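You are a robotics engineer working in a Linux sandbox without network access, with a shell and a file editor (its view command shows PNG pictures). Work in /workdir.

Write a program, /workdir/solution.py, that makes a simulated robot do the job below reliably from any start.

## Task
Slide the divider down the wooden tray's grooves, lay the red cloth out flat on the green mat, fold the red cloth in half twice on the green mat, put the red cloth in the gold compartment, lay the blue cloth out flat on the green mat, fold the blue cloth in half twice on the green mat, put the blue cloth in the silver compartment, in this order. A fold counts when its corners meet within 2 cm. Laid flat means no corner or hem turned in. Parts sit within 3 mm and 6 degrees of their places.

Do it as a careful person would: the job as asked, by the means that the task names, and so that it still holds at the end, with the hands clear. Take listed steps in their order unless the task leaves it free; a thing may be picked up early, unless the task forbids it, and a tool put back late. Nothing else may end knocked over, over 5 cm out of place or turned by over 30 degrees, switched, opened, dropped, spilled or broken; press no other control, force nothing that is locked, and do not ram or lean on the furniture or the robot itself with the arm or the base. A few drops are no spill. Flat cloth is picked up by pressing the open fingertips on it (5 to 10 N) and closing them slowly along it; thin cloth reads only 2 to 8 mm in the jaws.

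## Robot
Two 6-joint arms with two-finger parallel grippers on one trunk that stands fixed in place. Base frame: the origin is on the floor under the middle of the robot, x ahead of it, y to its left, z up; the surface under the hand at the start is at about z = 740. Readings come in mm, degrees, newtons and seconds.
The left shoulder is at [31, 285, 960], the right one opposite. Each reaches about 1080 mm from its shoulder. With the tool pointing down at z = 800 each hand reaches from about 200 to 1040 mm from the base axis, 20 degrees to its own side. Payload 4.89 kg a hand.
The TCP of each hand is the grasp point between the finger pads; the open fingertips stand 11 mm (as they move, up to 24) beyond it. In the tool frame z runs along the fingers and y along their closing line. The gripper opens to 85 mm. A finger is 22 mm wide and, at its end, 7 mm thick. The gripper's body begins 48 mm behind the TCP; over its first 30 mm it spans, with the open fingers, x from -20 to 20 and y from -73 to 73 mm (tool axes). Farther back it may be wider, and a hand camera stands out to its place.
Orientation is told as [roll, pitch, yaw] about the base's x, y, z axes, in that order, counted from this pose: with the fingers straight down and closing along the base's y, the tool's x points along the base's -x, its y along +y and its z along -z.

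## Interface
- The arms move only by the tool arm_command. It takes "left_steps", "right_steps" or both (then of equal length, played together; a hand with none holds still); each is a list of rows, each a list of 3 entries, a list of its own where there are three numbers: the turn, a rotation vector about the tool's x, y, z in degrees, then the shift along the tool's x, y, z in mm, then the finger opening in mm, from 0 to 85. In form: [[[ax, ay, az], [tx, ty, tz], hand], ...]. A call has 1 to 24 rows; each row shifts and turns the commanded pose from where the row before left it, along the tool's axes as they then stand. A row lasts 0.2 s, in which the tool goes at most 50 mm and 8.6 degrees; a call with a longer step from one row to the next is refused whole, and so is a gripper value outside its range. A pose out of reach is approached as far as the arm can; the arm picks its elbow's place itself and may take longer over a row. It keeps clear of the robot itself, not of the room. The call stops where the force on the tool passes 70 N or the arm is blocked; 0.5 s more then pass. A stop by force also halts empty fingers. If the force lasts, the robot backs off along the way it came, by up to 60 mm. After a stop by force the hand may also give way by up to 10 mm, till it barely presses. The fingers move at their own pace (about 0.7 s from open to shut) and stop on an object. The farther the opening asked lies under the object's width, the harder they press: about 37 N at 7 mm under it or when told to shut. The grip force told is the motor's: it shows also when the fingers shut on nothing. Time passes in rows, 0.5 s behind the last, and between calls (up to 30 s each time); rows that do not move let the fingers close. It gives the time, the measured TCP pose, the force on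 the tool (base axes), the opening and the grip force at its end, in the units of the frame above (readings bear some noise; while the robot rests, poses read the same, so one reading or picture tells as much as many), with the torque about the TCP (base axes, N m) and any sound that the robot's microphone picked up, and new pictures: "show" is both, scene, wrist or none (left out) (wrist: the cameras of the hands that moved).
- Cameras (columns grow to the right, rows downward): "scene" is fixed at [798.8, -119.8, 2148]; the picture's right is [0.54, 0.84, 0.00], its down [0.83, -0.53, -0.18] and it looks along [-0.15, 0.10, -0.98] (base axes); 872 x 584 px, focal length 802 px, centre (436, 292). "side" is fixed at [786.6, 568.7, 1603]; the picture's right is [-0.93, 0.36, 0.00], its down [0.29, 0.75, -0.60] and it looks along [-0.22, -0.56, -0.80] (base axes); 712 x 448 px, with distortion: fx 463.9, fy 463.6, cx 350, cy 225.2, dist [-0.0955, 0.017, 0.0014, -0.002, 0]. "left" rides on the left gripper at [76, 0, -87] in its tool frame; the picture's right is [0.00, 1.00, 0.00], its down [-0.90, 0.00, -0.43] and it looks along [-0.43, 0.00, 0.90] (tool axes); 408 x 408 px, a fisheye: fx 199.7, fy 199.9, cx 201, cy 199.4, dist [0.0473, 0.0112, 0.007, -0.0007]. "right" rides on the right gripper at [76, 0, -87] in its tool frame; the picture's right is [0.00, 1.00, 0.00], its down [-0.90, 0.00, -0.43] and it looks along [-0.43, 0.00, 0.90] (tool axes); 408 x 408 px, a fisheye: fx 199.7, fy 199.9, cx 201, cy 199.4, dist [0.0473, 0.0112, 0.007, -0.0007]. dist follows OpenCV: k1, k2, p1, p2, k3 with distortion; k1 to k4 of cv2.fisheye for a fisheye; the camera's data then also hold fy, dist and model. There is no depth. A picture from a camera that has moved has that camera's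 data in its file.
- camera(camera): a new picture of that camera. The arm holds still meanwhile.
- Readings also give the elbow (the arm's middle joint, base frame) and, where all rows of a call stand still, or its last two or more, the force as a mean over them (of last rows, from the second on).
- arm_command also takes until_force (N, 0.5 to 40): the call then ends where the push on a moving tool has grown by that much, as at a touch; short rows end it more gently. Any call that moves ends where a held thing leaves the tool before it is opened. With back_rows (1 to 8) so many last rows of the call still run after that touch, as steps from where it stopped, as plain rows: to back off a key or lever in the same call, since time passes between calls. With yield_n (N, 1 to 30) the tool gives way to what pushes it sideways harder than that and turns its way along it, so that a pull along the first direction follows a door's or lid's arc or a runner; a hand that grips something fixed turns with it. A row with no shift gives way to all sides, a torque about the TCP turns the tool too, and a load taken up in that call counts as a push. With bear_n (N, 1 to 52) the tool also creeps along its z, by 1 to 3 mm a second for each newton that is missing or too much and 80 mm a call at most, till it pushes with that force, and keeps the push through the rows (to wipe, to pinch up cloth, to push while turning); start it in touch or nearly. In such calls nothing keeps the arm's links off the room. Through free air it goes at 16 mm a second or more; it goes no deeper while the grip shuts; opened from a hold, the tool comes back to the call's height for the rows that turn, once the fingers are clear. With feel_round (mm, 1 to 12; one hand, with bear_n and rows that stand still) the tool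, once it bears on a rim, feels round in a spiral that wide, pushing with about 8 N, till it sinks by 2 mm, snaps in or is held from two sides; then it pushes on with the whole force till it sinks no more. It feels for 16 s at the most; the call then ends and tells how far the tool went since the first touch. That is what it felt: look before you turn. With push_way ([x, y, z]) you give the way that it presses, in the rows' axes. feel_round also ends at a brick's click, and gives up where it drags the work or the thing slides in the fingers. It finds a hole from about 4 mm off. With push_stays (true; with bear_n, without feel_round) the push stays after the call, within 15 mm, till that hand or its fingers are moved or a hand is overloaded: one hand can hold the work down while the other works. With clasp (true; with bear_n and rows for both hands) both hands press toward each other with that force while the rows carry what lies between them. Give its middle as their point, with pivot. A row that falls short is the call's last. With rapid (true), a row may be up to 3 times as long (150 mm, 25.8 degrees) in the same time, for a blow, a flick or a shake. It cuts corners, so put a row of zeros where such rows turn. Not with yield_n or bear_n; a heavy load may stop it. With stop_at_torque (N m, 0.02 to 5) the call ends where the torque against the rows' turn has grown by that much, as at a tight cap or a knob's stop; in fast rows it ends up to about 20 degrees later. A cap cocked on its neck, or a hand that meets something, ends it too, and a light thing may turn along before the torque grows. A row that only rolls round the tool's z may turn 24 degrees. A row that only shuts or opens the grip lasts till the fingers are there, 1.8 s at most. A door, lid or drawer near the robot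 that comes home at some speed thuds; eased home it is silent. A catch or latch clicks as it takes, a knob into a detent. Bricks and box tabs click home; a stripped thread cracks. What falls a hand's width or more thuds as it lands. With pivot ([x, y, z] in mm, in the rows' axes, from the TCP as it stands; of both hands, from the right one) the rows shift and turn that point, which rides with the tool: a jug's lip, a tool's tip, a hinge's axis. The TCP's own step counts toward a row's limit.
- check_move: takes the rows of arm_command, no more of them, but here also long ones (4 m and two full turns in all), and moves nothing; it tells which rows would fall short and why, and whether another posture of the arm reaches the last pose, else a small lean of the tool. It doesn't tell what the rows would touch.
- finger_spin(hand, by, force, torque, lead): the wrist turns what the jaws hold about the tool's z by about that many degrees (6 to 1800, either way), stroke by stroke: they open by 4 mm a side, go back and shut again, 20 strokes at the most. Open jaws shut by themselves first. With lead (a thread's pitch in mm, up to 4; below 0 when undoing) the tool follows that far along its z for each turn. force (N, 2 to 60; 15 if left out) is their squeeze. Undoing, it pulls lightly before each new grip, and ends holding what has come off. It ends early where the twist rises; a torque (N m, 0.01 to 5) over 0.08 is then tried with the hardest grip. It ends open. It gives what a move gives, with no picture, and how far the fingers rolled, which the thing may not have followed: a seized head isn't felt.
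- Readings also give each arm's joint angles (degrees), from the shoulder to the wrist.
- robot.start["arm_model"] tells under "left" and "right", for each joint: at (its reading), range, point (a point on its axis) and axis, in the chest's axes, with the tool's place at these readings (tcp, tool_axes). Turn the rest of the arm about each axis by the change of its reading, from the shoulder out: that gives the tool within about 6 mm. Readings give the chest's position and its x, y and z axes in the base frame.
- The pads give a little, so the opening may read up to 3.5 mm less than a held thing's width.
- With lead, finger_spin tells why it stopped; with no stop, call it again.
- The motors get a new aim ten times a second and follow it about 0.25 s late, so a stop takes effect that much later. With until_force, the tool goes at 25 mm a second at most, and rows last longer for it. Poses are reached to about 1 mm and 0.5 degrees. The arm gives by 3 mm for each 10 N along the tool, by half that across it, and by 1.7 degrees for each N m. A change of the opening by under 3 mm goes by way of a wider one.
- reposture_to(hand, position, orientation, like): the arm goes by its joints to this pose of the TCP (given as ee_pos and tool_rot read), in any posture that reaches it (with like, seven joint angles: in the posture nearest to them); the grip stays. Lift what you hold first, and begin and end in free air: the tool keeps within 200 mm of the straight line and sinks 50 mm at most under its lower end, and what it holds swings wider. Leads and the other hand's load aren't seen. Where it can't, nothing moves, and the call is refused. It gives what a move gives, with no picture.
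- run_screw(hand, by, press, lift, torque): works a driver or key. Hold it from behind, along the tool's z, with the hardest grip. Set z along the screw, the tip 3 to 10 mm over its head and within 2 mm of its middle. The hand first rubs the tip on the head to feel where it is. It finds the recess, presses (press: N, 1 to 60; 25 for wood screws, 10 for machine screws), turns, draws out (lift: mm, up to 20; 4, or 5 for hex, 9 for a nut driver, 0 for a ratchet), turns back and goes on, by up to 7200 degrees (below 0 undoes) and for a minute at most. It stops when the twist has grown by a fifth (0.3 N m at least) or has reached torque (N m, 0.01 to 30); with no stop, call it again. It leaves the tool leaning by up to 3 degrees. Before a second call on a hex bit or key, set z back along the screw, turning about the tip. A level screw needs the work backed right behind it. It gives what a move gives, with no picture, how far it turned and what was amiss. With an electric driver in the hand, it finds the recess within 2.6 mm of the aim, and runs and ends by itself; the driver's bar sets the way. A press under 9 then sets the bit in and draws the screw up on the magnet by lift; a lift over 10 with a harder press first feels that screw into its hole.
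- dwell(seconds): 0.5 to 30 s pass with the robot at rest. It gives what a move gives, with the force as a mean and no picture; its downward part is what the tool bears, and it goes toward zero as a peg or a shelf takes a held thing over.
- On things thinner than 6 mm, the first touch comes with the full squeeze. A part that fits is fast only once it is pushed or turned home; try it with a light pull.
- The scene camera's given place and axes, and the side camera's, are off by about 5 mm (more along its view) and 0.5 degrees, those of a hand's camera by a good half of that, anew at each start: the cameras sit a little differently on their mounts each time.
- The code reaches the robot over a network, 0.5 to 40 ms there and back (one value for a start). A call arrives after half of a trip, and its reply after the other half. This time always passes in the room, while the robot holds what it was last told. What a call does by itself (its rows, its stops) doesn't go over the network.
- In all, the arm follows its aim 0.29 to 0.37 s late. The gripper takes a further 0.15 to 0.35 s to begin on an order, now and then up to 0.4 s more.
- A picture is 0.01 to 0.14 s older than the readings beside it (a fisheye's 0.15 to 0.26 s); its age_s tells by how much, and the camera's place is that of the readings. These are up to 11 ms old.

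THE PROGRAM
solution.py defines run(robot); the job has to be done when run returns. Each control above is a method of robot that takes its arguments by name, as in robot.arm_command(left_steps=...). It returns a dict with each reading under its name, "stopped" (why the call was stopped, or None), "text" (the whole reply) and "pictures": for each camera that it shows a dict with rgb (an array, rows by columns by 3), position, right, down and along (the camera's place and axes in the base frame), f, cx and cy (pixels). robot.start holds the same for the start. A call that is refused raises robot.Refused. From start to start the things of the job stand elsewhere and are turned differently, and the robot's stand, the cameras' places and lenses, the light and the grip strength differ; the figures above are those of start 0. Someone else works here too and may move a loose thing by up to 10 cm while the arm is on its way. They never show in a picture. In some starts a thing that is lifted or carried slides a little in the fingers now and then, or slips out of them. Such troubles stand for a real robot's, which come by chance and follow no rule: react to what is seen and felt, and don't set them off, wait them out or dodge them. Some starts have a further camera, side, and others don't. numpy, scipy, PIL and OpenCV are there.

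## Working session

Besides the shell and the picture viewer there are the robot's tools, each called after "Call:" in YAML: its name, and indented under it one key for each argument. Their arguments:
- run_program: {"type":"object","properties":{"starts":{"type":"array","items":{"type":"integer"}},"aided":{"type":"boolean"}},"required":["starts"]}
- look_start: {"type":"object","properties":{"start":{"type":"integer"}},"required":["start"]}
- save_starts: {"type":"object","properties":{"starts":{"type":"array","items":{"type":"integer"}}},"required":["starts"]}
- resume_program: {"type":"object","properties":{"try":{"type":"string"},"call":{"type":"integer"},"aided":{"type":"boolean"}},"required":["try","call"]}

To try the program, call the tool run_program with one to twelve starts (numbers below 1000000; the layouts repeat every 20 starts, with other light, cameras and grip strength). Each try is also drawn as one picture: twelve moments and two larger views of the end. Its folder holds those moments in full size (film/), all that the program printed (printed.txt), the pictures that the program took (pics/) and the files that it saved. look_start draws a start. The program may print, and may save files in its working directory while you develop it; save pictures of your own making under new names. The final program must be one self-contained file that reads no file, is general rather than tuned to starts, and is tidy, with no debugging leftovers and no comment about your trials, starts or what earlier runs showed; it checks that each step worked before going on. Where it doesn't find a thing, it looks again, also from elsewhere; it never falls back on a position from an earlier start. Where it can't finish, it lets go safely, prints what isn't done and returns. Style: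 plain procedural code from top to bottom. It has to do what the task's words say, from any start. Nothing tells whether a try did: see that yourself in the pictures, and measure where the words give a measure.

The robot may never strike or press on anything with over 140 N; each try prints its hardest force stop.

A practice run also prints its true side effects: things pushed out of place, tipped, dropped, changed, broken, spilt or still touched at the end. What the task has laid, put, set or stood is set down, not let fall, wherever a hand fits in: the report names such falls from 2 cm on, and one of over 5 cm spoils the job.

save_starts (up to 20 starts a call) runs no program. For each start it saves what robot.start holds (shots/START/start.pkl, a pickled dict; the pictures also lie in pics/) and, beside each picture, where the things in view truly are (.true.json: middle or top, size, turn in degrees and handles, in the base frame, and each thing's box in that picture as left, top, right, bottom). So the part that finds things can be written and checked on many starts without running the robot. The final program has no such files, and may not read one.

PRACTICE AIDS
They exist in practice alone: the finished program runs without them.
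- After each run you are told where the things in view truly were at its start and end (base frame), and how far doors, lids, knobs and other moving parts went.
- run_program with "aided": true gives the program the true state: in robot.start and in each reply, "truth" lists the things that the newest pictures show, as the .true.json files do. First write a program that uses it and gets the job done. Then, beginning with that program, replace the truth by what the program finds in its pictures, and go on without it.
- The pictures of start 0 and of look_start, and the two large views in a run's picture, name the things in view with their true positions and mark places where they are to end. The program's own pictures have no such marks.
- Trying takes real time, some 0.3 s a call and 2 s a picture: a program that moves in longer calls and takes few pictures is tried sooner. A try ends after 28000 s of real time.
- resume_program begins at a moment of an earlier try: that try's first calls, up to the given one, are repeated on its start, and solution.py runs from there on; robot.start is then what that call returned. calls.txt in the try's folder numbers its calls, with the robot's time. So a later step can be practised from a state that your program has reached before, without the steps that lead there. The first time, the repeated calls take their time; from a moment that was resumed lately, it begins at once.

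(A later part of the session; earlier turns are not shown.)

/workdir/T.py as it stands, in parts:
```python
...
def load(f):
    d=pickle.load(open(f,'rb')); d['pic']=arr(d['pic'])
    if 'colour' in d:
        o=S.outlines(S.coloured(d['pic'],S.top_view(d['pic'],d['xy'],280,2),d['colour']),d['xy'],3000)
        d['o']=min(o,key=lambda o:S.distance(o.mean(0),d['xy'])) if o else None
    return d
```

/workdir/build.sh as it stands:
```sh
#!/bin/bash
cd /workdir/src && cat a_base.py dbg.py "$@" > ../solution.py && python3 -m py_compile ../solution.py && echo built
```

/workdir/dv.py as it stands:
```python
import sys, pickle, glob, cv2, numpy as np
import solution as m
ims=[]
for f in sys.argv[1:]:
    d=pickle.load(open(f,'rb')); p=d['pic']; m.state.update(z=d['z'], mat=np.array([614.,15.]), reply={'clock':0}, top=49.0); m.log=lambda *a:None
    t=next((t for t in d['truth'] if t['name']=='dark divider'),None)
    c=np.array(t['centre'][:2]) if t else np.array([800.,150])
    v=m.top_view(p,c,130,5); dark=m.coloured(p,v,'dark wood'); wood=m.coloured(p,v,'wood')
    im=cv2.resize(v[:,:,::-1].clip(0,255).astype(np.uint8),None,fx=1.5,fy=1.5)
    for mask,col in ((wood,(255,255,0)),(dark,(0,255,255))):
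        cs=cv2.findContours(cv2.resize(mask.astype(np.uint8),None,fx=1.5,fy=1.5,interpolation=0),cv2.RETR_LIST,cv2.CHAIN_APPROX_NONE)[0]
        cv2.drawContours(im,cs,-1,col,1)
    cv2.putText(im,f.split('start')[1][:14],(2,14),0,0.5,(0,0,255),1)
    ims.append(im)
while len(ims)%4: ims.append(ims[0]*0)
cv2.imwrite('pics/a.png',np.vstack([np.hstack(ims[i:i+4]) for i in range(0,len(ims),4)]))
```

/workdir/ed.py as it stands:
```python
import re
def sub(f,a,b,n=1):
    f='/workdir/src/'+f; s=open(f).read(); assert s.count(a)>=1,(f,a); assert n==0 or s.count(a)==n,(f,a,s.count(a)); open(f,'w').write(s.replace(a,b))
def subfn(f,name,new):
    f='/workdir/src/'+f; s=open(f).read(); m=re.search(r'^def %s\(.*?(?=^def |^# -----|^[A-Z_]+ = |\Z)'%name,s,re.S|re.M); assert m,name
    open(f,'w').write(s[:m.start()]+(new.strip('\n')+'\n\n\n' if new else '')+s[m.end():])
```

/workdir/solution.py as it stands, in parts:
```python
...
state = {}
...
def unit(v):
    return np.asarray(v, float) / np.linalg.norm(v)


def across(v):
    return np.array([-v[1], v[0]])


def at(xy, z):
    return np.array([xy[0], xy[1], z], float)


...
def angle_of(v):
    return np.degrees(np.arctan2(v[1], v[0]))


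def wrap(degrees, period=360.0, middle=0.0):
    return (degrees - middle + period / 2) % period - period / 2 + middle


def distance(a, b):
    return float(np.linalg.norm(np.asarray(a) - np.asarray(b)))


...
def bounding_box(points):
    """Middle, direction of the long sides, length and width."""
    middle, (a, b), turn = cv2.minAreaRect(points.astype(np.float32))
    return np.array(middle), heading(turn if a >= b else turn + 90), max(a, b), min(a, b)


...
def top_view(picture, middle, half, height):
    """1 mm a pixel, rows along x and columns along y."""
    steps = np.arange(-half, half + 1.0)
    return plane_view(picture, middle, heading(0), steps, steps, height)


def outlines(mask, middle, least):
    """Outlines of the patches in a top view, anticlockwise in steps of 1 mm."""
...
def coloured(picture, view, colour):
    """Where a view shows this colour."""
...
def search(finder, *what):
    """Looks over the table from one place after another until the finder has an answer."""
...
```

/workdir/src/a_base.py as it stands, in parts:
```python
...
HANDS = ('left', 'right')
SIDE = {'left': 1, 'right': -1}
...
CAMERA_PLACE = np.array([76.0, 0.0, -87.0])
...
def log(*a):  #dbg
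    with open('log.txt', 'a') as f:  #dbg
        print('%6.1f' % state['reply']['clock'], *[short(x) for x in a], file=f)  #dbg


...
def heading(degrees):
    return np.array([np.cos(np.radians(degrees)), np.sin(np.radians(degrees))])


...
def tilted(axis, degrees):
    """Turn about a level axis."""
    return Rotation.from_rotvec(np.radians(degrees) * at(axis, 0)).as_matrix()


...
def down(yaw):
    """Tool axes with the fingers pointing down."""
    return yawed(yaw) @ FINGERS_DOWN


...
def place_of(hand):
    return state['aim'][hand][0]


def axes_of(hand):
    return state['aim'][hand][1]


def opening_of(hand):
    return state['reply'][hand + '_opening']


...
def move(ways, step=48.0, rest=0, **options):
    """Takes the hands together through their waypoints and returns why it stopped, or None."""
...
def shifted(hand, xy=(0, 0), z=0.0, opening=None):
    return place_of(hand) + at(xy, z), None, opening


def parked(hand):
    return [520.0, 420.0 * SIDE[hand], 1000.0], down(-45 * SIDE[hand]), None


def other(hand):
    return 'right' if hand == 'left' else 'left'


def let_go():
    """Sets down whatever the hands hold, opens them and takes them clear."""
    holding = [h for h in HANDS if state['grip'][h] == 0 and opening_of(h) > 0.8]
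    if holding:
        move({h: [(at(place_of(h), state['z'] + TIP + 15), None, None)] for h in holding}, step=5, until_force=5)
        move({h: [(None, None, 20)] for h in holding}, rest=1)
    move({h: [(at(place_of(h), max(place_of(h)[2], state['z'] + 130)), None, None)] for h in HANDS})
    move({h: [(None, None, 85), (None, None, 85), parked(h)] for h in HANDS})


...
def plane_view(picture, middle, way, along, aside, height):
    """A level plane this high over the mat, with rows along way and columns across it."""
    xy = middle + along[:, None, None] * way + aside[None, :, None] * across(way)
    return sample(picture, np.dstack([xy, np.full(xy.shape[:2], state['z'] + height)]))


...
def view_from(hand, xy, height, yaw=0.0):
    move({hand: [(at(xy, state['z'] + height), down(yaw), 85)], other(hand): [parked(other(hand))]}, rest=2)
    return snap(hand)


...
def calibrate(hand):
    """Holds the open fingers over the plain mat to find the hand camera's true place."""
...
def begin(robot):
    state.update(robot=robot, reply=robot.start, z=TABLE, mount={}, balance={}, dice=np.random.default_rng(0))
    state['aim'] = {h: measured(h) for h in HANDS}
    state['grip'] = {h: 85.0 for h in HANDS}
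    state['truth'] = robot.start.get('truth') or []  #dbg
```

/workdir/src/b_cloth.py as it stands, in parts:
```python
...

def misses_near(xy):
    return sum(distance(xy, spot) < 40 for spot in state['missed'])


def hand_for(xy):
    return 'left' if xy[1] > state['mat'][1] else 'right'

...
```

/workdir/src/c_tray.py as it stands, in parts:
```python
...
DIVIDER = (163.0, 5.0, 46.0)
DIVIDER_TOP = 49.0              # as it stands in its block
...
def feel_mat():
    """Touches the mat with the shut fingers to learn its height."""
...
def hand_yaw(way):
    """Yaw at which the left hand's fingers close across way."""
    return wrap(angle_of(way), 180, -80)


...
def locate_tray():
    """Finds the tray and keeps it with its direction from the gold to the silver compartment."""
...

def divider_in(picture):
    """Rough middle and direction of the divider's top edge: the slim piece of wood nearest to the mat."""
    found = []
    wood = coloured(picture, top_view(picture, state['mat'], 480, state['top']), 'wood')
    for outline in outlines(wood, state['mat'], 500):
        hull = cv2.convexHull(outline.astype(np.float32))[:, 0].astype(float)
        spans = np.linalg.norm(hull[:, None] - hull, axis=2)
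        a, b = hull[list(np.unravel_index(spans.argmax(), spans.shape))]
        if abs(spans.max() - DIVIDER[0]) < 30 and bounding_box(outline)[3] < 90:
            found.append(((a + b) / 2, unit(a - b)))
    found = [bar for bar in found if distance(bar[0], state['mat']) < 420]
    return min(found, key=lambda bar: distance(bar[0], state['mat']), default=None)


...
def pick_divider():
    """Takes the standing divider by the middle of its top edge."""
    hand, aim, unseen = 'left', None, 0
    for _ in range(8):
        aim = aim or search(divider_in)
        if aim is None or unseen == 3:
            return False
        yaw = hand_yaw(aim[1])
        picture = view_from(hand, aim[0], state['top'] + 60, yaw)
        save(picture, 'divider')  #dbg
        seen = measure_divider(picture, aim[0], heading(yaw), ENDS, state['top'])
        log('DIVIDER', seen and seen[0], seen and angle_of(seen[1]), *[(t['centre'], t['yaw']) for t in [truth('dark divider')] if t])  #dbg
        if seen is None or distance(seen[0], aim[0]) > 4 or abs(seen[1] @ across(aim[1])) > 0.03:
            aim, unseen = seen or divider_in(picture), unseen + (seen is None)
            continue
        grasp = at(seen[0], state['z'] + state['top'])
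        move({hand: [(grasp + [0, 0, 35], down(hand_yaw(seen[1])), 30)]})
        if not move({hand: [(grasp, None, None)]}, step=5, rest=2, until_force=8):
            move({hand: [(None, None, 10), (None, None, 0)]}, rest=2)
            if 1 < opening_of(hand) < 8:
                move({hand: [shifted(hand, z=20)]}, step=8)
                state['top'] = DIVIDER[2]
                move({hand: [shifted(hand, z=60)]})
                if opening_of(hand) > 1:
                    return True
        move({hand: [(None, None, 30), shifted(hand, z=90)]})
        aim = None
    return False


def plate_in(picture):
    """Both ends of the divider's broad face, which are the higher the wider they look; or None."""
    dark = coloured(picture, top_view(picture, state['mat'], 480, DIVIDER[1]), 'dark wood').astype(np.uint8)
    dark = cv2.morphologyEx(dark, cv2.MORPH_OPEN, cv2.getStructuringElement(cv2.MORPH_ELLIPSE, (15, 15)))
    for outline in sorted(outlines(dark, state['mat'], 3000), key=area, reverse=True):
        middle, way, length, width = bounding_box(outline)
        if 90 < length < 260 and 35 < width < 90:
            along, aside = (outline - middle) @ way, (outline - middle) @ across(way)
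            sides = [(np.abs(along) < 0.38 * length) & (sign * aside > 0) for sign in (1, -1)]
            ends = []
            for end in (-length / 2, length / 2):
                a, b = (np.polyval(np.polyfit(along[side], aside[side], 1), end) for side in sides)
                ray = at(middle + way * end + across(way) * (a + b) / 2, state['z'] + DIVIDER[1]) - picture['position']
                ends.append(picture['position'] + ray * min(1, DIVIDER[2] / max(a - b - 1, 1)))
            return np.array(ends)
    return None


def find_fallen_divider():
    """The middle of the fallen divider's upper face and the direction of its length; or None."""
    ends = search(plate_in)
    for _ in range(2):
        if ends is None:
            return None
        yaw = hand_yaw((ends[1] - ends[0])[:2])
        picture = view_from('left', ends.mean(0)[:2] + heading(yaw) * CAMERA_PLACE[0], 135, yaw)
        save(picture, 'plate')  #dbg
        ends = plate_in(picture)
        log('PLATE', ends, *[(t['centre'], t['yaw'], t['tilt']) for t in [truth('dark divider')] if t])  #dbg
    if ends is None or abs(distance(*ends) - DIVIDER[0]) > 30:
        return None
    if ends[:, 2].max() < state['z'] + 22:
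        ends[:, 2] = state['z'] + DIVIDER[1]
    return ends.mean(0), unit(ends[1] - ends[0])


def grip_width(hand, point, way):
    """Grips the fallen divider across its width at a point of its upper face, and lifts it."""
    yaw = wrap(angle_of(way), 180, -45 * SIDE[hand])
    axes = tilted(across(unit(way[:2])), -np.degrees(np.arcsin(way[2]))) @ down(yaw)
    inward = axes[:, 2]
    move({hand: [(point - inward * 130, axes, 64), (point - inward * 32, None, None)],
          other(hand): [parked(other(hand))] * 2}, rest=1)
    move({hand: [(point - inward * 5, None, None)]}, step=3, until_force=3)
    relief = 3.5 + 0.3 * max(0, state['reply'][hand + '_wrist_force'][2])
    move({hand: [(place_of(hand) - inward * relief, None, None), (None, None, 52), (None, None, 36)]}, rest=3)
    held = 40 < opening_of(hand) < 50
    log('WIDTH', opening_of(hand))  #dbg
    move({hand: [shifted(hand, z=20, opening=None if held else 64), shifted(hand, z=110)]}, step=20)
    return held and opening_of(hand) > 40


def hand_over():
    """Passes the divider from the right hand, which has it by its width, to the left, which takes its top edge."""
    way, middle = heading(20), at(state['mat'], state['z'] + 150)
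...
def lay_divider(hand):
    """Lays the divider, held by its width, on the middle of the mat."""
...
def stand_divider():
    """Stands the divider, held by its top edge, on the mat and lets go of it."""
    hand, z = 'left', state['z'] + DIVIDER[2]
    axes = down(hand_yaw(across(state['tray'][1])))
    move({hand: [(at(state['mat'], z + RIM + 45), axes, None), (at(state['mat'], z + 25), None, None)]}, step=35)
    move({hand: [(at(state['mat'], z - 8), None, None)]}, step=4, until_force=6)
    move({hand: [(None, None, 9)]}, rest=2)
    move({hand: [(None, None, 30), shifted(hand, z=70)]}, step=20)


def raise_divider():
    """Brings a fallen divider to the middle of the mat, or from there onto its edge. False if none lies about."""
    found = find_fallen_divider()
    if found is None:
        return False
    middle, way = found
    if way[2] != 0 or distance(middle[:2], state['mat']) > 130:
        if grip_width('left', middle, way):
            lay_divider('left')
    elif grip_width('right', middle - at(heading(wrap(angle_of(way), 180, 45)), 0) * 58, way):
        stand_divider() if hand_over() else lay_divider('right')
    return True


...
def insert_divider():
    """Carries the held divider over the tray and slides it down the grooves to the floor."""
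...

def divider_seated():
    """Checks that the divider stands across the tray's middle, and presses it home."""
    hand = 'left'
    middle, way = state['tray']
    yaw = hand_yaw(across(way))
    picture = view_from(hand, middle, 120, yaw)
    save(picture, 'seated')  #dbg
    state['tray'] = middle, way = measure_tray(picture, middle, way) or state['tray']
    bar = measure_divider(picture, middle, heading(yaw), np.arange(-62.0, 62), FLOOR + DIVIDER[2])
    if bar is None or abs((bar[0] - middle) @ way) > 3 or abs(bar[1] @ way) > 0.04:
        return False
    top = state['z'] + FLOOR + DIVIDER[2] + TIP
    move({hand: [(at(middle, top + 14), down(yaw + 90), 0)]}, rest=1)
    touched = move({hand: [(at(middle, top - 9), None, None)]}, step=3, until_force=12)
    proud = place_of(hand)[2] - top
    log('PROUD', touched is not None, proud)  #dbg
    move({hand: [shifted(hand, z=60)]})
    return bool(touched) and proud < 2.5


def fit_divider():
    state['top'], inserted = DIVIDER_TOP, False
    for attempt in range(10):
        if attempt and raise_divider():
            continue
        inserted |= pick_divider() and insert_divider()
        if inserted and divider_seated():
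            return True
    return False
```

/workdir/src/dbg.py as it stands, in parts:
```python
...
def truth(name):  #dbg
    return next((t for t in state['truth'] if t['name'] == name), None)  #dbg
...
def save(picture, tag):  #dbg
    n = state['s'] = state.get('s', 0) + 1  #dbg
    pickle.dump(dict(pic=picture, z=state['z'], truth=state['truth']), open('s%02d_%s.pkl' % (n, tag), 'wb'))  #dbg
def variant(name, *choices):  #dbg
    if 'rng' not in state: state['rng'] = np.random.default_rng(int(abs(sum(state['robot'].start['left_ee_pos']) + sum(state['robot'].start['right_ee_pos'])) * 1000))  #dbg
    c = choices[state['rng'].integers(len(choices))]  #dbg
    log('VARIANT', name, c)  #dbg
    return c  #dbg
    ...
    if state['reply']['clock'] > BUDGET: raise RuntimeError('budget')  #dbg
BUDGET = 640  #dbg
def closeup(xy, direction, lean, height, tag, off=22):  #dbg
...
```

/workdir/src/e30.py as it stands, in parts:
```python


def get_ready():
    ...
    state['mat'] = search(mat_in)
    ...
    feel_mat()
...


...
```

View /workdir/pics/a.png

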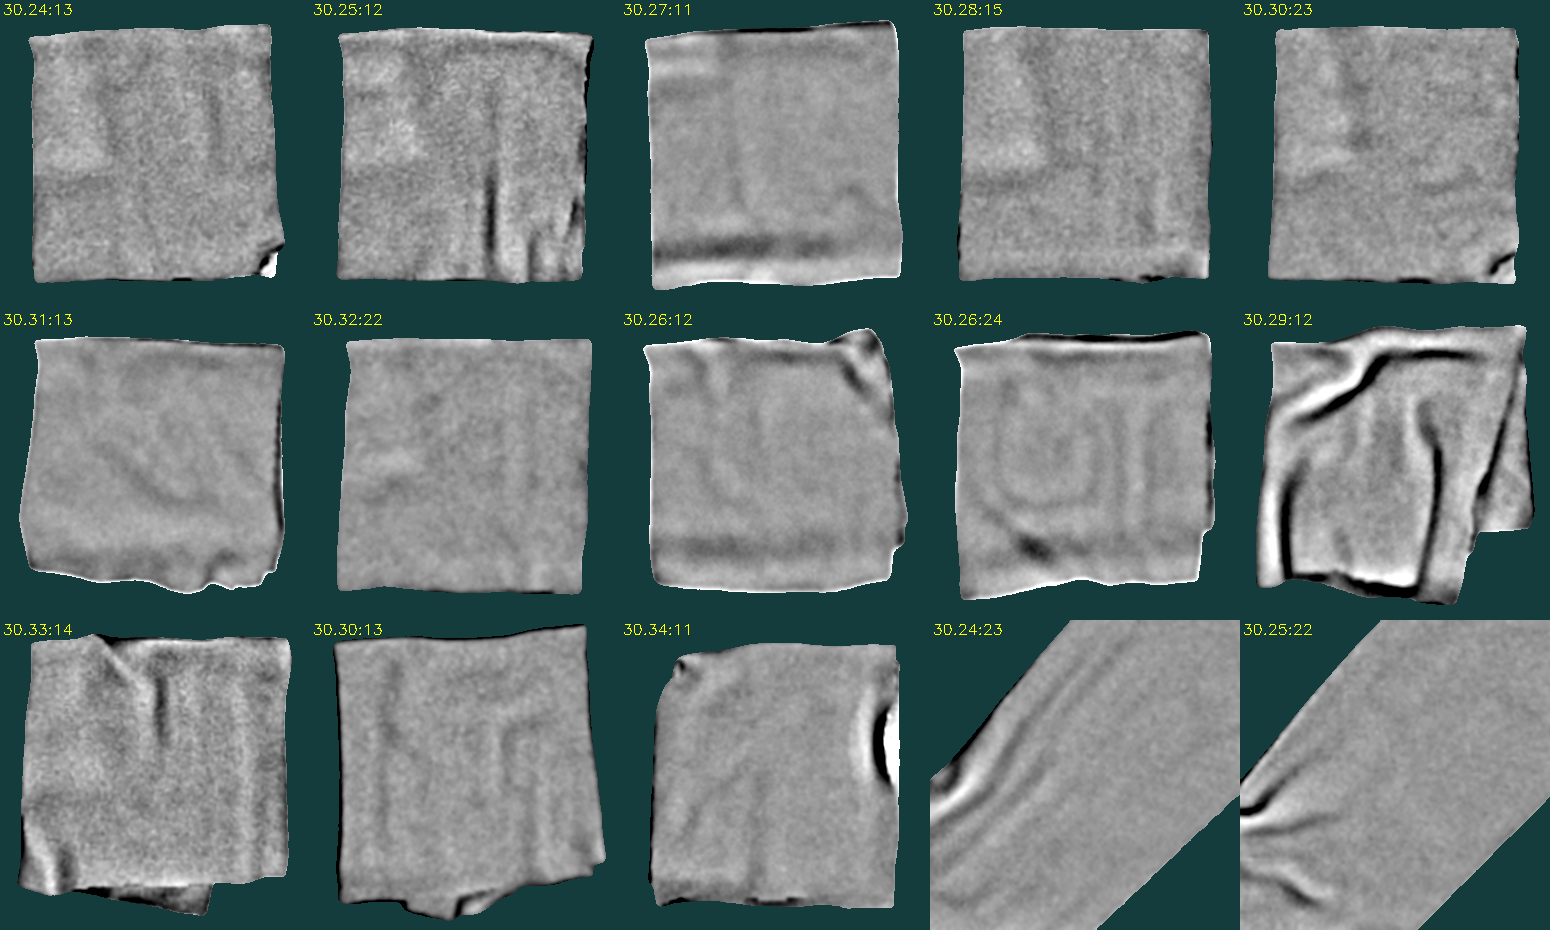

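```bash
cd /workdir; cp src/c_tray.py src/c_tray_030.py; python3 - <<'E'
from ed import sub, subfn
subfn('c_tray.py','divider_in','''
def divider_in(picture, xy):
    """Rough middle and direction of the divider's top edge: the slim piece of wood nearest to xy."""
    found = []
    wood = coloured(picture, top_view(picture, state['mat'], 480, state['top']), 'wood')
    for outline in outlines(wood, state['mat'], 500):
        hull = cv2.convexHull(outline.astype(np.float32))[:, 0].astype(float)
        spans = np.linalg.norm(hull[:, None] - hull, axis=2)
        a, b = hull[list(np.unravel_index(spans.argmax(), spans.shape))]
        if abs(spans.max() - DIVIDER[0]) < 30 and bounding_box(outline)[3] < 90:
            found.append(((a + b) / 2, unit(a - b)))
    found = [bar for bar in found if distance(bar[0], state['mat']) < 420]
    return min(found, key=lambda bar: distance(bar[0], xy), default=None)
''')
sub('c_tray.py',"""    hand, aim, unseen = 'left', None, 0
    for _ in range(8):
        aim = aim or search(divider_in)""","""    hand, aim, unseen = 'left', state.pop('stood', None), 0
    for _ in range(8):
        aim = aim or search(divider_in, state['mat'])""")
sub('c_tray.py',"seen or divider_in(picture), unseen","seen or divider_in(picture, aim[0]), unseen")
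subfn('c_tray.py','plate_in','''
def plate_in(picture):
    """Both ends of the divider's broad face, which are the higher the wider they look; or None."""
    dark = coloured(picture, top_view(picture, state['mat'], 480, DIVIDER[1]), 'dark wood').astype(np.uint8)
    dark = cv2.morphologyEx(dark, cv2.MORPH_OPEN, cv2.getStructuringElement(cv2.MORPH_ELLIPSE, (15, 15)))
    for patch in cv2.findContours(dark, cv2.RETR_EXTERNAL, cv2.CHAIN_APPROX_SIMPLE)[0] if HULL else ():
        cv2.fillConvexPoly(dark, cv2.convexHull(patch), 1)
    for outline in sorted(outlines(dark, state['mat'], 3000), key=area, reverse=True):
        middle, way, length, width = bounding_box(outline)
        if 90 < length < 260 and 35 < width < 90:
            along, aside = (outline - middle) @ way, (outline - middle) @ across(way)
            sides = [(np.abs(along) < 0.38 * length) & (sign * aside > 0) for sign in (1, -1)]
            ends = []
            for end in (-length / 2, length / 2):
                a, b = (np.polyval(np.polyfit(along[side], aside[side], 1), end) for side in sides)
                ray = at(middle + way * end + across(way) * (a + b) / 2, state['z'] + DIVIDER[1]) - picture['position']
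                ends.append(picture['position'] + ray * min(1, DIVIDER[2] / max(a - b - 1, 1)))
            return np.array(ends)
    return None
''')
E
./build.sh c_tray.py b_cloth.py e30.py; cat > pt.py <<'E'
import sys, pickle, glob, cv2, numpy as np
import solution as m
for f in sorted(glob.glob('runs/*/s*_plate.pkl')):
    d=pickle.load(open(f,'rb')); p=d['pic']; m.state.update(z=d['z'], mat=np.array([614.,15.]), reply={'clock':0}, top=49.0); m.log=lambda *a:None
    t=next((t for t in d['truth'] if t['name']=='dark divider'),None)
    if 'balance' not in p: p['balance']=np.ones(3,np.float32)
    s=f[5:-10]+' '+(str(t['centre'])+' %d %d'%(t['yaw'],t['tilt']) if t else '')
    for m.HULL in (0,1):
        e=m.plate_in(p)
        s+=' | None' if e is None else ' | %s z%s L%.0f y%.0f'%(np.round(e.mean(0)[:2]-t['centre'][:2]) if t else '',np.round(e[:,2]),m.distance(*e),m.wrap(m.angle_of(e[1]-e[0])-(t['yaw'] if t else 0),180))
    print(s)
E
python3 pt.py
```

```text
built
019_start11/s09 [584.0, 322.0, 779.0] -77 93 | [-0.  2.] z[804. 746.] L167 y1 | [-0.  1.] z[809. 755.] L160 y1
019_start11/s10 [584.0, 322.0, 779.0] -77 93 | [-0.  2.] z[806. 746.] L167 y0 | [-1.  1.] z[811. 753.] L162 y1
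019_start11/s12 [614.0, 18.0, 744.0] 20 90 | None | None
019_start11/s21 [614.0, 18.0, 744.0] 20 90 | None | None
019_start11/s30 [614.0, 18.0, 744.0] 20 90 | None | None
019_start11/s39 [614.0, 18.0, 744.0] 20 90 | None | None
019_start11/s48 [614.0, 18.0, 744.0] 20 90 | None | None
019_start11/s57 [614.0, 18.0, 744.0] 20 90 | None | None
019_start11/s66 [614.0, 18.0, 744.0] 20 90 | None | None
019_start11/s75 [614.0, 18.0, 744.0] 20 90 | None | None
027_start35/s09 [732.0, 298.0, 769.0] -71 95 | [-2.  1.] z[787. 750.] L163 y0 | [-1.  1.] z[793. 758.] L157 y-0
027_start35/s10 [732.0, 298.0, 769.0] -71 95 | [-2.  2.] z[788. 746.] L165 y0 | [-2.  1.] z[794. 755.] L159 y0
027_start35/s12 [701.0, 311.0, 767.0] -67 95 | [-1. -0.] z[780. 746.] L167 y0 | [-0.  1.] z[789. 755.] L161 y0
027_start35/s13 [701.0, 311.0, 767.0] -67 95 | [-0. -0.] z[779. 746.] L167 y0 | [-1.  0.] z[787. 752.] L163 y0
027_start35/s15 [614.0, 14.0, 744.0] 20 90 | [-1.  0.] z[746. 746.] L159 y-0 | [-1.  0.] z[746. 746.] L159 y-0
027_start35/s16 [614.0, 14.0, 744.0] 20 90 | [-1.  0.] z[746. 746.] L159 y-0 | [-1. -0.] z[746. 746.] L160 y-0
027_start35/s18 [612.0, 7.0, 744.0] 21 90 | [-1.  1.] z[746. 746.] L159 y-0 | [-1.  1.] z[746. 746.] L159 y-0
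027_start35/s19 [612.0, 7.0, 744.0] 21 90 | [-1.  1.] z[746. 746.] L159 y-0 | [-1.  1.] z[746. 746.] L159 y-0
030_start28/s14 [838.0, 174.0, 751.0] -64 112 | [1. 2.] z[746. 746.] L171 y0 | [2. 3.] z[759. 758.] L161 y0
030_start28/s15 [838.0, 174.0, 751.0] -64 112 | [1. 1.] z[746. 746.] L171 y0 | [1. 1.] z[746. 746.] L172 y0
030_start28/s17 [833.0, 172.0, 751.0] -64 112 | [1. 2.] z[746. 746.] L170 y0 | [1. 1.] z[752. 753.] L165 y0
030_start28/s18 [833.0, 172.0, 751.0] -64 112 | [0. 1.] z[746. 746.] L170 y0 | [1. 1.] z[746. 746.] L171 y-0
030_start28/s20 [829.0, 170.0, 751.0] -66 113 | [1. 3.] z[746. 746.] L171 y-0 | [1. 2.] z[756. 753.] L165 y-0
030_start28/s21 [829.0, 170.0, 751.0] -66 113 | [1. 2.] z[746. 746.] L171 y-0 | [1. 2.] z[746. 746.] L172 y-0
030_start28/s23 [824.0, 168.0, 752.0] -72 113 | [0. 2.] z[746. 746.] L171 y-0 | [1. 2.] z[746. 746.] L172 y-0
030_start28/s24 [824.0, 168.0, 752.0] -72 113 | [1. 2.] z[746. 746.] L171 y-1 | [2. 3.] z[758. 756.] L163 y-0
030_start28/s26 [815.0, 165.0, 750.0] -67 106 | [0. 3.] z[746. 746.] L169 y-0 | [-1.  3.] z[755. 753.] L163 y-0
030_start28/s27 [815.0, 165.0, 750.0] -67 106 | [-0.  3.] z[746. 746.] L170 y-0 | [-0.  4.] z[751. 749.] L167 y-0
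030_start28/s29 [806.0, 160.0, 746.0] -65 94 | [-3.  7.] z[779. 746.] L154 y-0 | [1. 1.] z[746. 751.] L162 y0
030_start28/s30 [806.0, 160.0, 746.0] -65 94 | [-2.  7.] z[778. 746.] L152 y-0 | [1. 1.] z[746. 746.] L162 y0
030_start28/s32 [802.0, 157.0, 746.0] -66 94 | [-4.  8.] z[781. 746.] L154 y0 | [-0.  2.] z[746. 747.] L164 y0
030_start28/s33 [802.0, 157.0, 746.0] -66 94 | [-4.  8.] z[777. 746.] L154 y1 | [-0.  2.] z[746. 746.] L164 y0
030_start28/s35 [797.0, 155.0, 746.0] -66 94 | [-2.  5.] z[780. 746.] L150 y-0 | [ 1. -0.] z[746. 746.] L160 y-0
030_start28/s36 [797.0, 155.0, 746.0] -66 94 | [-2.  6.] z[779. 746.] L151 y0 | [ 1. -0.] z[746. 746.] L161 y-0
030_start28/s38 [791.0, 153.0, 746.0] -71 94 | [-3.  8.] z[776. 746.] L156 y1 | [-0.  2.] z[746. 747.] L165 y-0
030_start28/s39 [791.0, 153.0, 746.0] -71 94 | [-2.  8.] z[776. 746.] L155 y-0 | [-0.  2.] z[746. 746.] L165 y-0
030_start31/s08 [630.0, 288.0, 772.0] -86 86 | [-0. -0.] z[787. 750.] L164 y-0 | [-0.  0.] z[794. 756.] L159 y-0
030_start31/s09 [630.0, 288.0, 772.0] -86 86 | [-0.  0.] z[789. 750.] L164 y-0 | [-0.  0.] z[794. 756.] L159 y-0
030_start31/s11 [615.0, 14.0, 744.0] 19 90 | [1. 1.] z[746. 746.] L158 y0 | [1. 1.] z[746. 746.] L158 y0
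030_start31/s12 [615.0, 14.0, 744.0] 19 90 | [0. 0.] z[746. 746.] L158 y0 | [0. 0.] z[746. 746.] L159 y0
030_start35/s09 [712.0, 218.0, 773.0] -83 92 | [-1. -1.] z[746. 805.] L161 y0 | [-1. -2.] z[746. 808.] L161 y0
030_start35/s10 [712.0, 218.0, 773.0] -83 92 | [-1. -1.] z[746. 806.] L161 y-0 | [-1. -2.] z[746. 810.] L162 y0
030_start35/s12 [612.0, 10.0, 744.0] 20 90 | [-0.  0.] z[746. 746.] L159 y-1 | [-0.  0.] z[746. 746.] L160 y-1
030_start35/s13 [612.0, 10.0, 744.0] 20 90 | [-1.  0.] z[746. 746.] L158 y-1 | [-1.  0.] z[746. 746.] L159 y-1
```

```bash
cd /workdir; python3 - <<'E'
from ed import sub
sub('c_tray.py',"[0] if HULL else ():","[0]:")
sub('c_tray.py',"max(a - b - 1, 1)","max(a - b - 2, 1)")
E
./build.sh c_tray.py b_cloth.py e30.py; ls runs/019_start11/s1[0-4]*; grep -E 'SEARCH plate|PLATE' runs/019_start11/log.txt | head -8;  python3 dv.py runs/019_start11/s1{1,2}_*.pkl runs/027_start35/s1{4,5}_*.pkl runs/030_start31/s1{0,1}_*.pkl runs/030_start35/s1{1,2}_*.pkl runs/030_start31/s0{7,9}_*.pkl runs/030_start35/s{08,10}_*.pkl
```

```text
built
runs/019_start11/s10_plate.pkl
runs/019_start11/s11_search_plate_in.pkl
runs/019_start11/s12_plate.pkl
runs/019_start11/s13_search_divider_in.pkl
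runs/019_start11/s14_divider.pkl
  47.4 SEARCH plate_in left 0 [[601.1, 240.0, 816.6], [564.0, 398.4, 745.5]]
  51.0 PLATE [[601.8, 247.7, 804.0], [565.6, 399.3, 745.8]] [[584.0, 322.0, 779.0], -77.0, 93]
  52.7 PLATE [[601.6, 248.1, 805.6], [565.6, 399.4, 745.5]] [[584.0, 322.0, 779.0], -77.0, 93]
  73.1 SEARCH plate_in left 0 [[537.2, -9.8, 745.5], [685.4, 43.8, 745.5]]
  78.7 PLATE None [[614.0, 18.0, 744.0], 20.0, 90]
 107.2 SEARCH plate_in left 0 [[537.2, -9.7, 745.5], [685.7, 43.9, 745.5]]
 112.8 PLATE None [[614.0, 18.0, 744.0], 20.0, 90]
 136.7 SEARCH plate_in left 0 [[537.2, -9.8, 745.5], [685.4, 43.7, 745.5]]
```

View /workdir/pics/a.png

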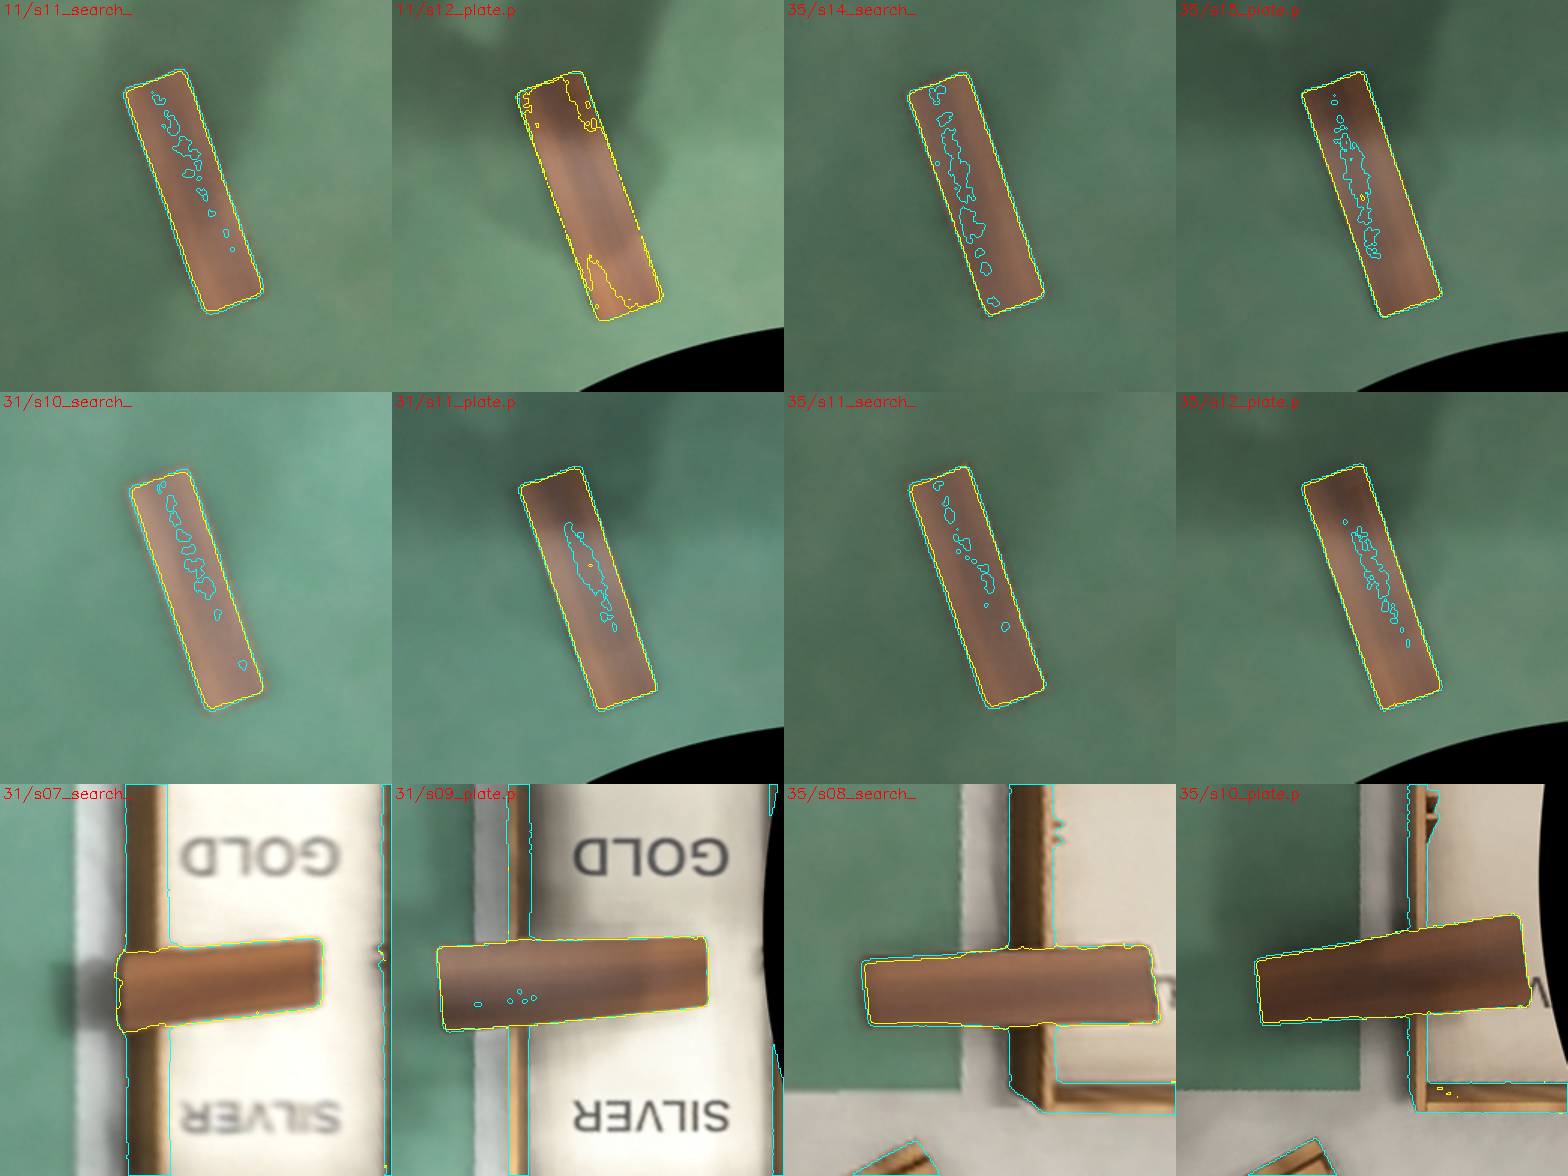

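```bash
cd /workdir; sed -n '/HELD/,/DEPTH/p' runs/027_start35/log.txt | grep -v -E 'BAR|o8[45]\.' | sed -E 's/real [0-9]+ //' | cut -c1-170 | head -24; python3 - <<'E'
from ed import sub, subfn
subfn('c_tray.py','find_fallen_divider','''
def free_part(picture, middle, way):
    """The point of the fallen divider that has the most room for the fingers beside it."""
    points, costs = [middle + way * run for run in range(-68, 69, 4)], []
    for point in points:
        beside = plane_view(picture, point[:2], unit(way[:2]), np.arange(-16.0, 17), np.r_[-46.0:-30, 31:47],
                            point[2] - state['z'])
        costs.append(coloured(picture, beside, 'wood').mean() + distance(point, middle) / 1500
                     + 0.15 * misses_near(point[:2]))
    return points[np.argmin(costs)]


def find_fallen_divider():
    """The middle of the fallen divider's upper face, the direction of its length and a point to grip; or None."""
    ends = search(plate_in)
    for _ in range(2):
        if ends is None:
            return None
        yaw = hand_yaw((ends[1] - ends[0])[:2])
        xy = ends.mean(0)[:2] + heading(yaw) * CAMERA_PLACE[0]
        picture = view_from('left', xy + state['dice'].uniform(-10, 10, 2), 135, yaw)
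        save(picture, 'plate')  #dbg
        ends = plate_in(picture)
        log('PLATE', ends, *[(t['centre'], t['yaw'], t['tilt']) for t in [truth('dark divider')] if t])  #dbg
    if ends is None or abs(distance(*ends) - DIVIDER[0]) > 30:
        return None
    if ends[:, 2].max() < state['z'] + 22:
        ends[:, 2] = state['z'] + DIVIDER[1]
    middle, way = ends.mean(0), unit(ends[1] - ends[0])
    return middle, way, free_part(picture, middle, way)
''')
subfn('c_tray.py','grip_width','''
def grip_width(hand, point, way):
    """Grips the fallen divider across its width at a point of its upper face, and lifts it."""
    yaw = wrap(angle_of(way), 180, -45 * SIDE[hand])
    axes = tilted(across(unit(way[:2])), -np.degrees(np.arcsin(way[2]))) @ down(yaw)
    inward = axes[:, 2]
    move({hand: [(point - inward * 130, axes, 64), (point - inward * 55, None, None)],
          other(hand): [parked(other(hand))] * 2}, rest=1)
    move({hand: [(point - inward * 5, None, None)]}, step=3, until_force=3)
    if distance(place_of(hand), point) < 21:
        relief = 3.5 + 0.3 * max(0, state['reply'][hand + '_wrist_force'][2])
        move({hand: [(place_of(hand) - inward * relief, None, None), (None, None, 52), (None, None, 36)]}, rest=3)
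    held = 40 < opening_of(hand) < 50
    log('WIDTH', opening_of(hand), point)  #dbg
    move({hand: [(None, None, None if held else 64), shifted(hand, z=20), shifted(hand, z=110)]}, step=20)
    state['missed'] = [] if held else state['missed'] + [point[:2]]
    return held and opening_of(hand) > 40
''')
sub('c_tray.py',"""    move({hand: [(None, None, 30), shifted(hand, z=70)]}, step=20)
""","""    move({hand: [(None, None, 30), shifted(hand, z=70)]}, step=20)
    state['stood'] = state['mat'], across(state['tray'][1])
""")
sub('c_tray.py',"""    middle, way = found
    if way[2] != 0 or distance(middle[:2], state['mat']) > 130:
        if grip_width('left', middle, way):
            lay_divider('left')
    elif grip_width('right', middle - at(heading(wrap(angle_of(way), 180, 45)), 0) * 58, way):
        stand_divider() if hand_over() else lay_divider('right')
""","""    middle, way, point = found
    if way[2] != 0 or distance(middle[:2], state['mat']) > 110:
        if grip_width('left', point, way):
            lay_divider('left')
    elif grip_width('right', middle - at(heading(wrap(angle_of(way), 180, 45)), 0) * 58, way):
        if hand_over():
            stand_divider()
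        else:
            lay_divider('right')
""")
subfn('c_tray.py','fit_divider','''
def fit_divider():
    """Puts the divider into its grooves, picking it up again wherever it slips from the fingers."""
    state['top'], inserted = DIVIDER_TOP, False
    for attempt in range(20):
        if attempt and 'stood' not in state and raise_divider():
            continue
        inserted |= pick_divider() and insert_divider()
        if inserted and divider_seated():
            return True
    return False
''')
sub('a_base.py',"mount={}, balance={}, dice","mount={}, balance={}, missed=[],\n                 dice")
sub('b_cloth.py','''def misses_near(xy):
    return sum(distance(xy, spot) < 40 for spot in state['missed'])


''','')
sub('a_base.py','''def let_go():''','''def misses_near(xy):
    """How many grips have lately come up empty round here."""
    return sum(distance(xy, spot) < 40 for spot in state['missed'])


def let_go():''')
E
```

```text
  42.2 HELD 0.2 [[732.0, 298.0, 769.0], -71.0, 95] [[614.0, 330.0, 760.0], -90.0, 0]
  45.6 SEARCH plate_in left 0 [[767.5, 233.5, 764.3], [701.5, 376.0, 745.5]]
  48.9 PLATE [[756.5, 223.5, 787.1], [704.5, 373.6, 749.8]] [[732.0, 298.0, 769.0], -71.0, 95]
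  50.6 PLATE [[756.4, 223.9, 787.9], [703.7, 375.0, 745.6]] [[732.0, 298.0, 769.0], -71.0, 95]
  55.7 move 9 | l e[0, -2, 0] p[730.0, 299.1, 772.0] r[0, -15, -71] f[0, 0, 0] o64.3 g0
  58.1 move 6 | l e[1, -1, 0] p[730.3, 300.2, 775.3] r[0, -15, -71] f[0, 0, 1] o46.3 g35
  58.1 WIDTH 46.3
  60.0 move 6 | l e[0, -1, -1] p[728.9, 300.1, 884.2] r[0, -15, -71] f[1, 0, 0] o44.8 g0 EXTRA heard: thud
  61.2 move 13 | l e[94, 240, 80] p[706.9, 252.7, 880.4] r[-2, -13, -55] f[0, 1, -2] o36.5 g0 EXTRA stopped in row 4 (left hand): the held thing left the tool; the comman
  64.3 move 12 | l e[-4, 0, 0] p[609.2, 13.0, 800.5] r[0, 0, 20] f[0, 0, -1] o36.5 g0
  66.8 move 9 | l e[-3, 2, 2] p[610.5, 14.9, 766.2] r[0, 0, 20] f[0, 0, 0] o36.5 g0
  68.8 move 5 | l e[1, 2, 4] p[613.6, 14.9, 869.0] r[0, 0, 20] f[-1, 0, 0] o64.2 g0
  71.1 SEARCH plate_in left 0 [[742.5, 257.9, 745.5], [667.8, 387.0, 745.5]]
  74.1 PLATE [[732.5, 235.6, 780.2], [668.1, 386.1, 746.1]] [[701.0, 311.0, 767.0], -67.0, 95]
  75.7 PLATE [[733.2, 235.3, 778.6], [668.1, 386.0, 745.5]] [[701.0, 311.0, 767.0], -67.0, 95]
  80.9 move 10 | l e[1, 1, 1] p[700.8, 312.3, 767.8] r[0, -11, -67] f[0, 0, -1] o64.3 g0
  83.3 move 6 | l e[1, 1, 1] p[700.7, 313.4, 771.7] r[0, -11, -67] f[1, 0, 1] o45.9 g38
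  83.3 WIDTH 45.9
  85.2 move 6 | l e[0, -1, 3] p[699.7, 311.3, 882.9] r[0, -11, -67] f[0, -1, 0] o45.9 g38
  88.5 move 13 | l e[-1, 1, 3] p[611.6, 13.8, 803.1] r[0, 0, 19] f[0, 0, 0] o45.9 g37
  90.9 move 9 | l e[-2, 1, 1] p[611.3, 14.4, 765.9] r[0, 0, 19] f[0, -1, 0] o45.9 g38
  93.0 move 5 | l e[0, 0, 2] p[612.7, 13.2, 866.5] r[0, 0, 20] f[0, 0, 1] o64.5 g0
  95.3 SEARCH plate_in left 0 [[538.6, -14.6, 745.5], [687.3, 37.9, 745.5]]
 100.8 PLATE [[538.3, -12.5, 745.5], [687.7, 40.6, 745.5]] [[614.0, 14.0, 744.0], 20.0, 90]
```

```bash
cd /workdir; python3 - <<'E'
from ed import sub, subfn
sub('a_base.py',"""    holding = [h for h in HANDS if state['grip'][h] == 0 and opening_of(h) > 0.8]""","""    holding = [h for h in HANDS if opening_of(h) > 1.1 * state['grip'][h] + 0.8]""")
sub('a_base.py',"""        move({h: [(None, None, 20)] for h in holding}, rest=1)""","""        move({h: [(None, None, min(85, opening_of(h) + 20))] for h in holding}, rest=1)""")
sub('c_tray.py',"def divider_seated():","def divider_seated(height):")
sub('c_tray.py','''"""Checks that the divider stands across the tray's middle, and presses it home."""''','''"""Checks from this height that the divider stands across the tray's middle, and presses it home."""''')
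sub('c_tray.py',"picture = view_from(hand, middle, 120, yaw)","picture = view_from(hand, middle, height, yaw)")
sub('c_tray.py',"if inserted and divider_seated():","if inserted and (divider_seated(120) or divider_seated(145)):")
E
cat > src/e31.py <<'E'


def get_ready():
    state['mat'] = search(mat_in)
    for hand in ('right', 'left'):
        calibrate(hand)
    feel_mat()
    return locate_tray()


def run(robot):
    global insert_divider, lay_divider
    begin(robot)
    real_insert, real_lay = insert_divider, lay_divider
    variant('seed', 0)
    rng = state['rng']

    def drop_insert():
        global insert_divider
        insert_divider = real_insert
        state['block'] = place_of('left')[:2], angle_of(-axes_of('left')[:2, 0])
        way = heading(state['block'][1])
        off = way * rng.uniform(-25, 25) + across(way) * rng.choice([-1, 1]) * rng.uniform(4, 40)
        log('DROP1', off)
        move({'left': [(at(state['block'][0] + off, state['z'] + 49 + rng.uniform(25, 70)), tilted(way, rng.uniform(-12, 12)) @ axes_of('left'), None), (None, None, 40)]}, rest=2)
        move({'left': [shifted('left', z=60)]})
        return False

    def drop_lay(hand):
        n = state['drops'] = state.get('drops', 0) + 1
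        if n > 2 or hand == 'right' or state['reply']['clock'] > 130:
            return real_lay(hand)
        if n == 1:
            xy, yaw = state['block'][0] + rng.uniform(-40, 40, 2), state['block'][1] + rng.uniform(-20, 20)
        else:
            xy, yaw = np.array([rng.uniform(600, 800), rng.uniform(190, 340)]), rng.uniform(-115, -65)
        log('DROP%d' % (n + 1), xy, yaw)
        move({hand: [(at(xy, state['z'] + 140), down(yaw), None), (at(xy, state['z'] + (65 if n == 1 else 90)), None, None), (None, None, 66)]}, rest=2)
        move({hand: [shifted(hand, z=60)]})

    insert_divider, lay_divider = drop_insert, drop_lay
    try:
        get_ready()
        log('DIVIDER DONE', fit_divider())
    except Exception:
        log(traceback.format_exc())
    let_go()
E
sed -i 's/^BUDGET = 640/BUDGET = 200/' src/dbg.py; ./build.sh c_tray.py b_cloth.py e31.py; cat > pt2.py <<'E'
import sys, pickle, glob, cv2, numpy as np
import solution as m
for f in sorted(glob.glob('runs/030*/s*_plate.pkl'))[::2]:
    d=pickle.load(open(f,'rb')); p=d['pic']; m.state.update(z=d['z'], mat=np.array([614.,15.]), reply={'clock':0}, top=49.0, missed=[]); m.log=lambda *a:None
    e=m.plate_in(p)
    if e[:,2].max()<d['z']+22: e[:,2]=d['z']+5
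    mid,way=e.mean(0),m.unit(e[1]-e[0])
    print(f[5:-10], np.round(e[:,2]), round((m.free_part(p,mid,way)-mid)@way), np.round(m.free_part(p,mid,way)))
E
python3 pt2.py
```

```text
built
030_start28/s14 [746. 746.] -60 [867. 123. 746.]
030_start28/s17 [746. 746.] -60 [861. 120. 746.]
030_start28/s20 [746. 746.] -60 [854. 118. 746.]
030_start28/s23 [746. 746.] -56 [842. 116. 746.]
030_start28/s26 [746. 746.] -60 [838. 113. 746.]
030_start28/s29 [746. 746.] -60 [832. 107. 746.]
030_start28/s32 [746. 746.] -60 [826. 105. 746.]
030_start28/s35 [746. 746.] -56 [820. 103. 746.]
030_start28/s38 [746. 746.] -60 [810.  99. 746.]
030_start31/s08 [791. 751.] 0 [630. 288. 771.]
030_start31/s11 [746. 746.] 0 [616.  15. 746.]
030_start35/s09 [746. 806.] -4 [711. 213. 774.]
030_start35/s12 [746. 746.] 0 [612.  10. 746.]
```

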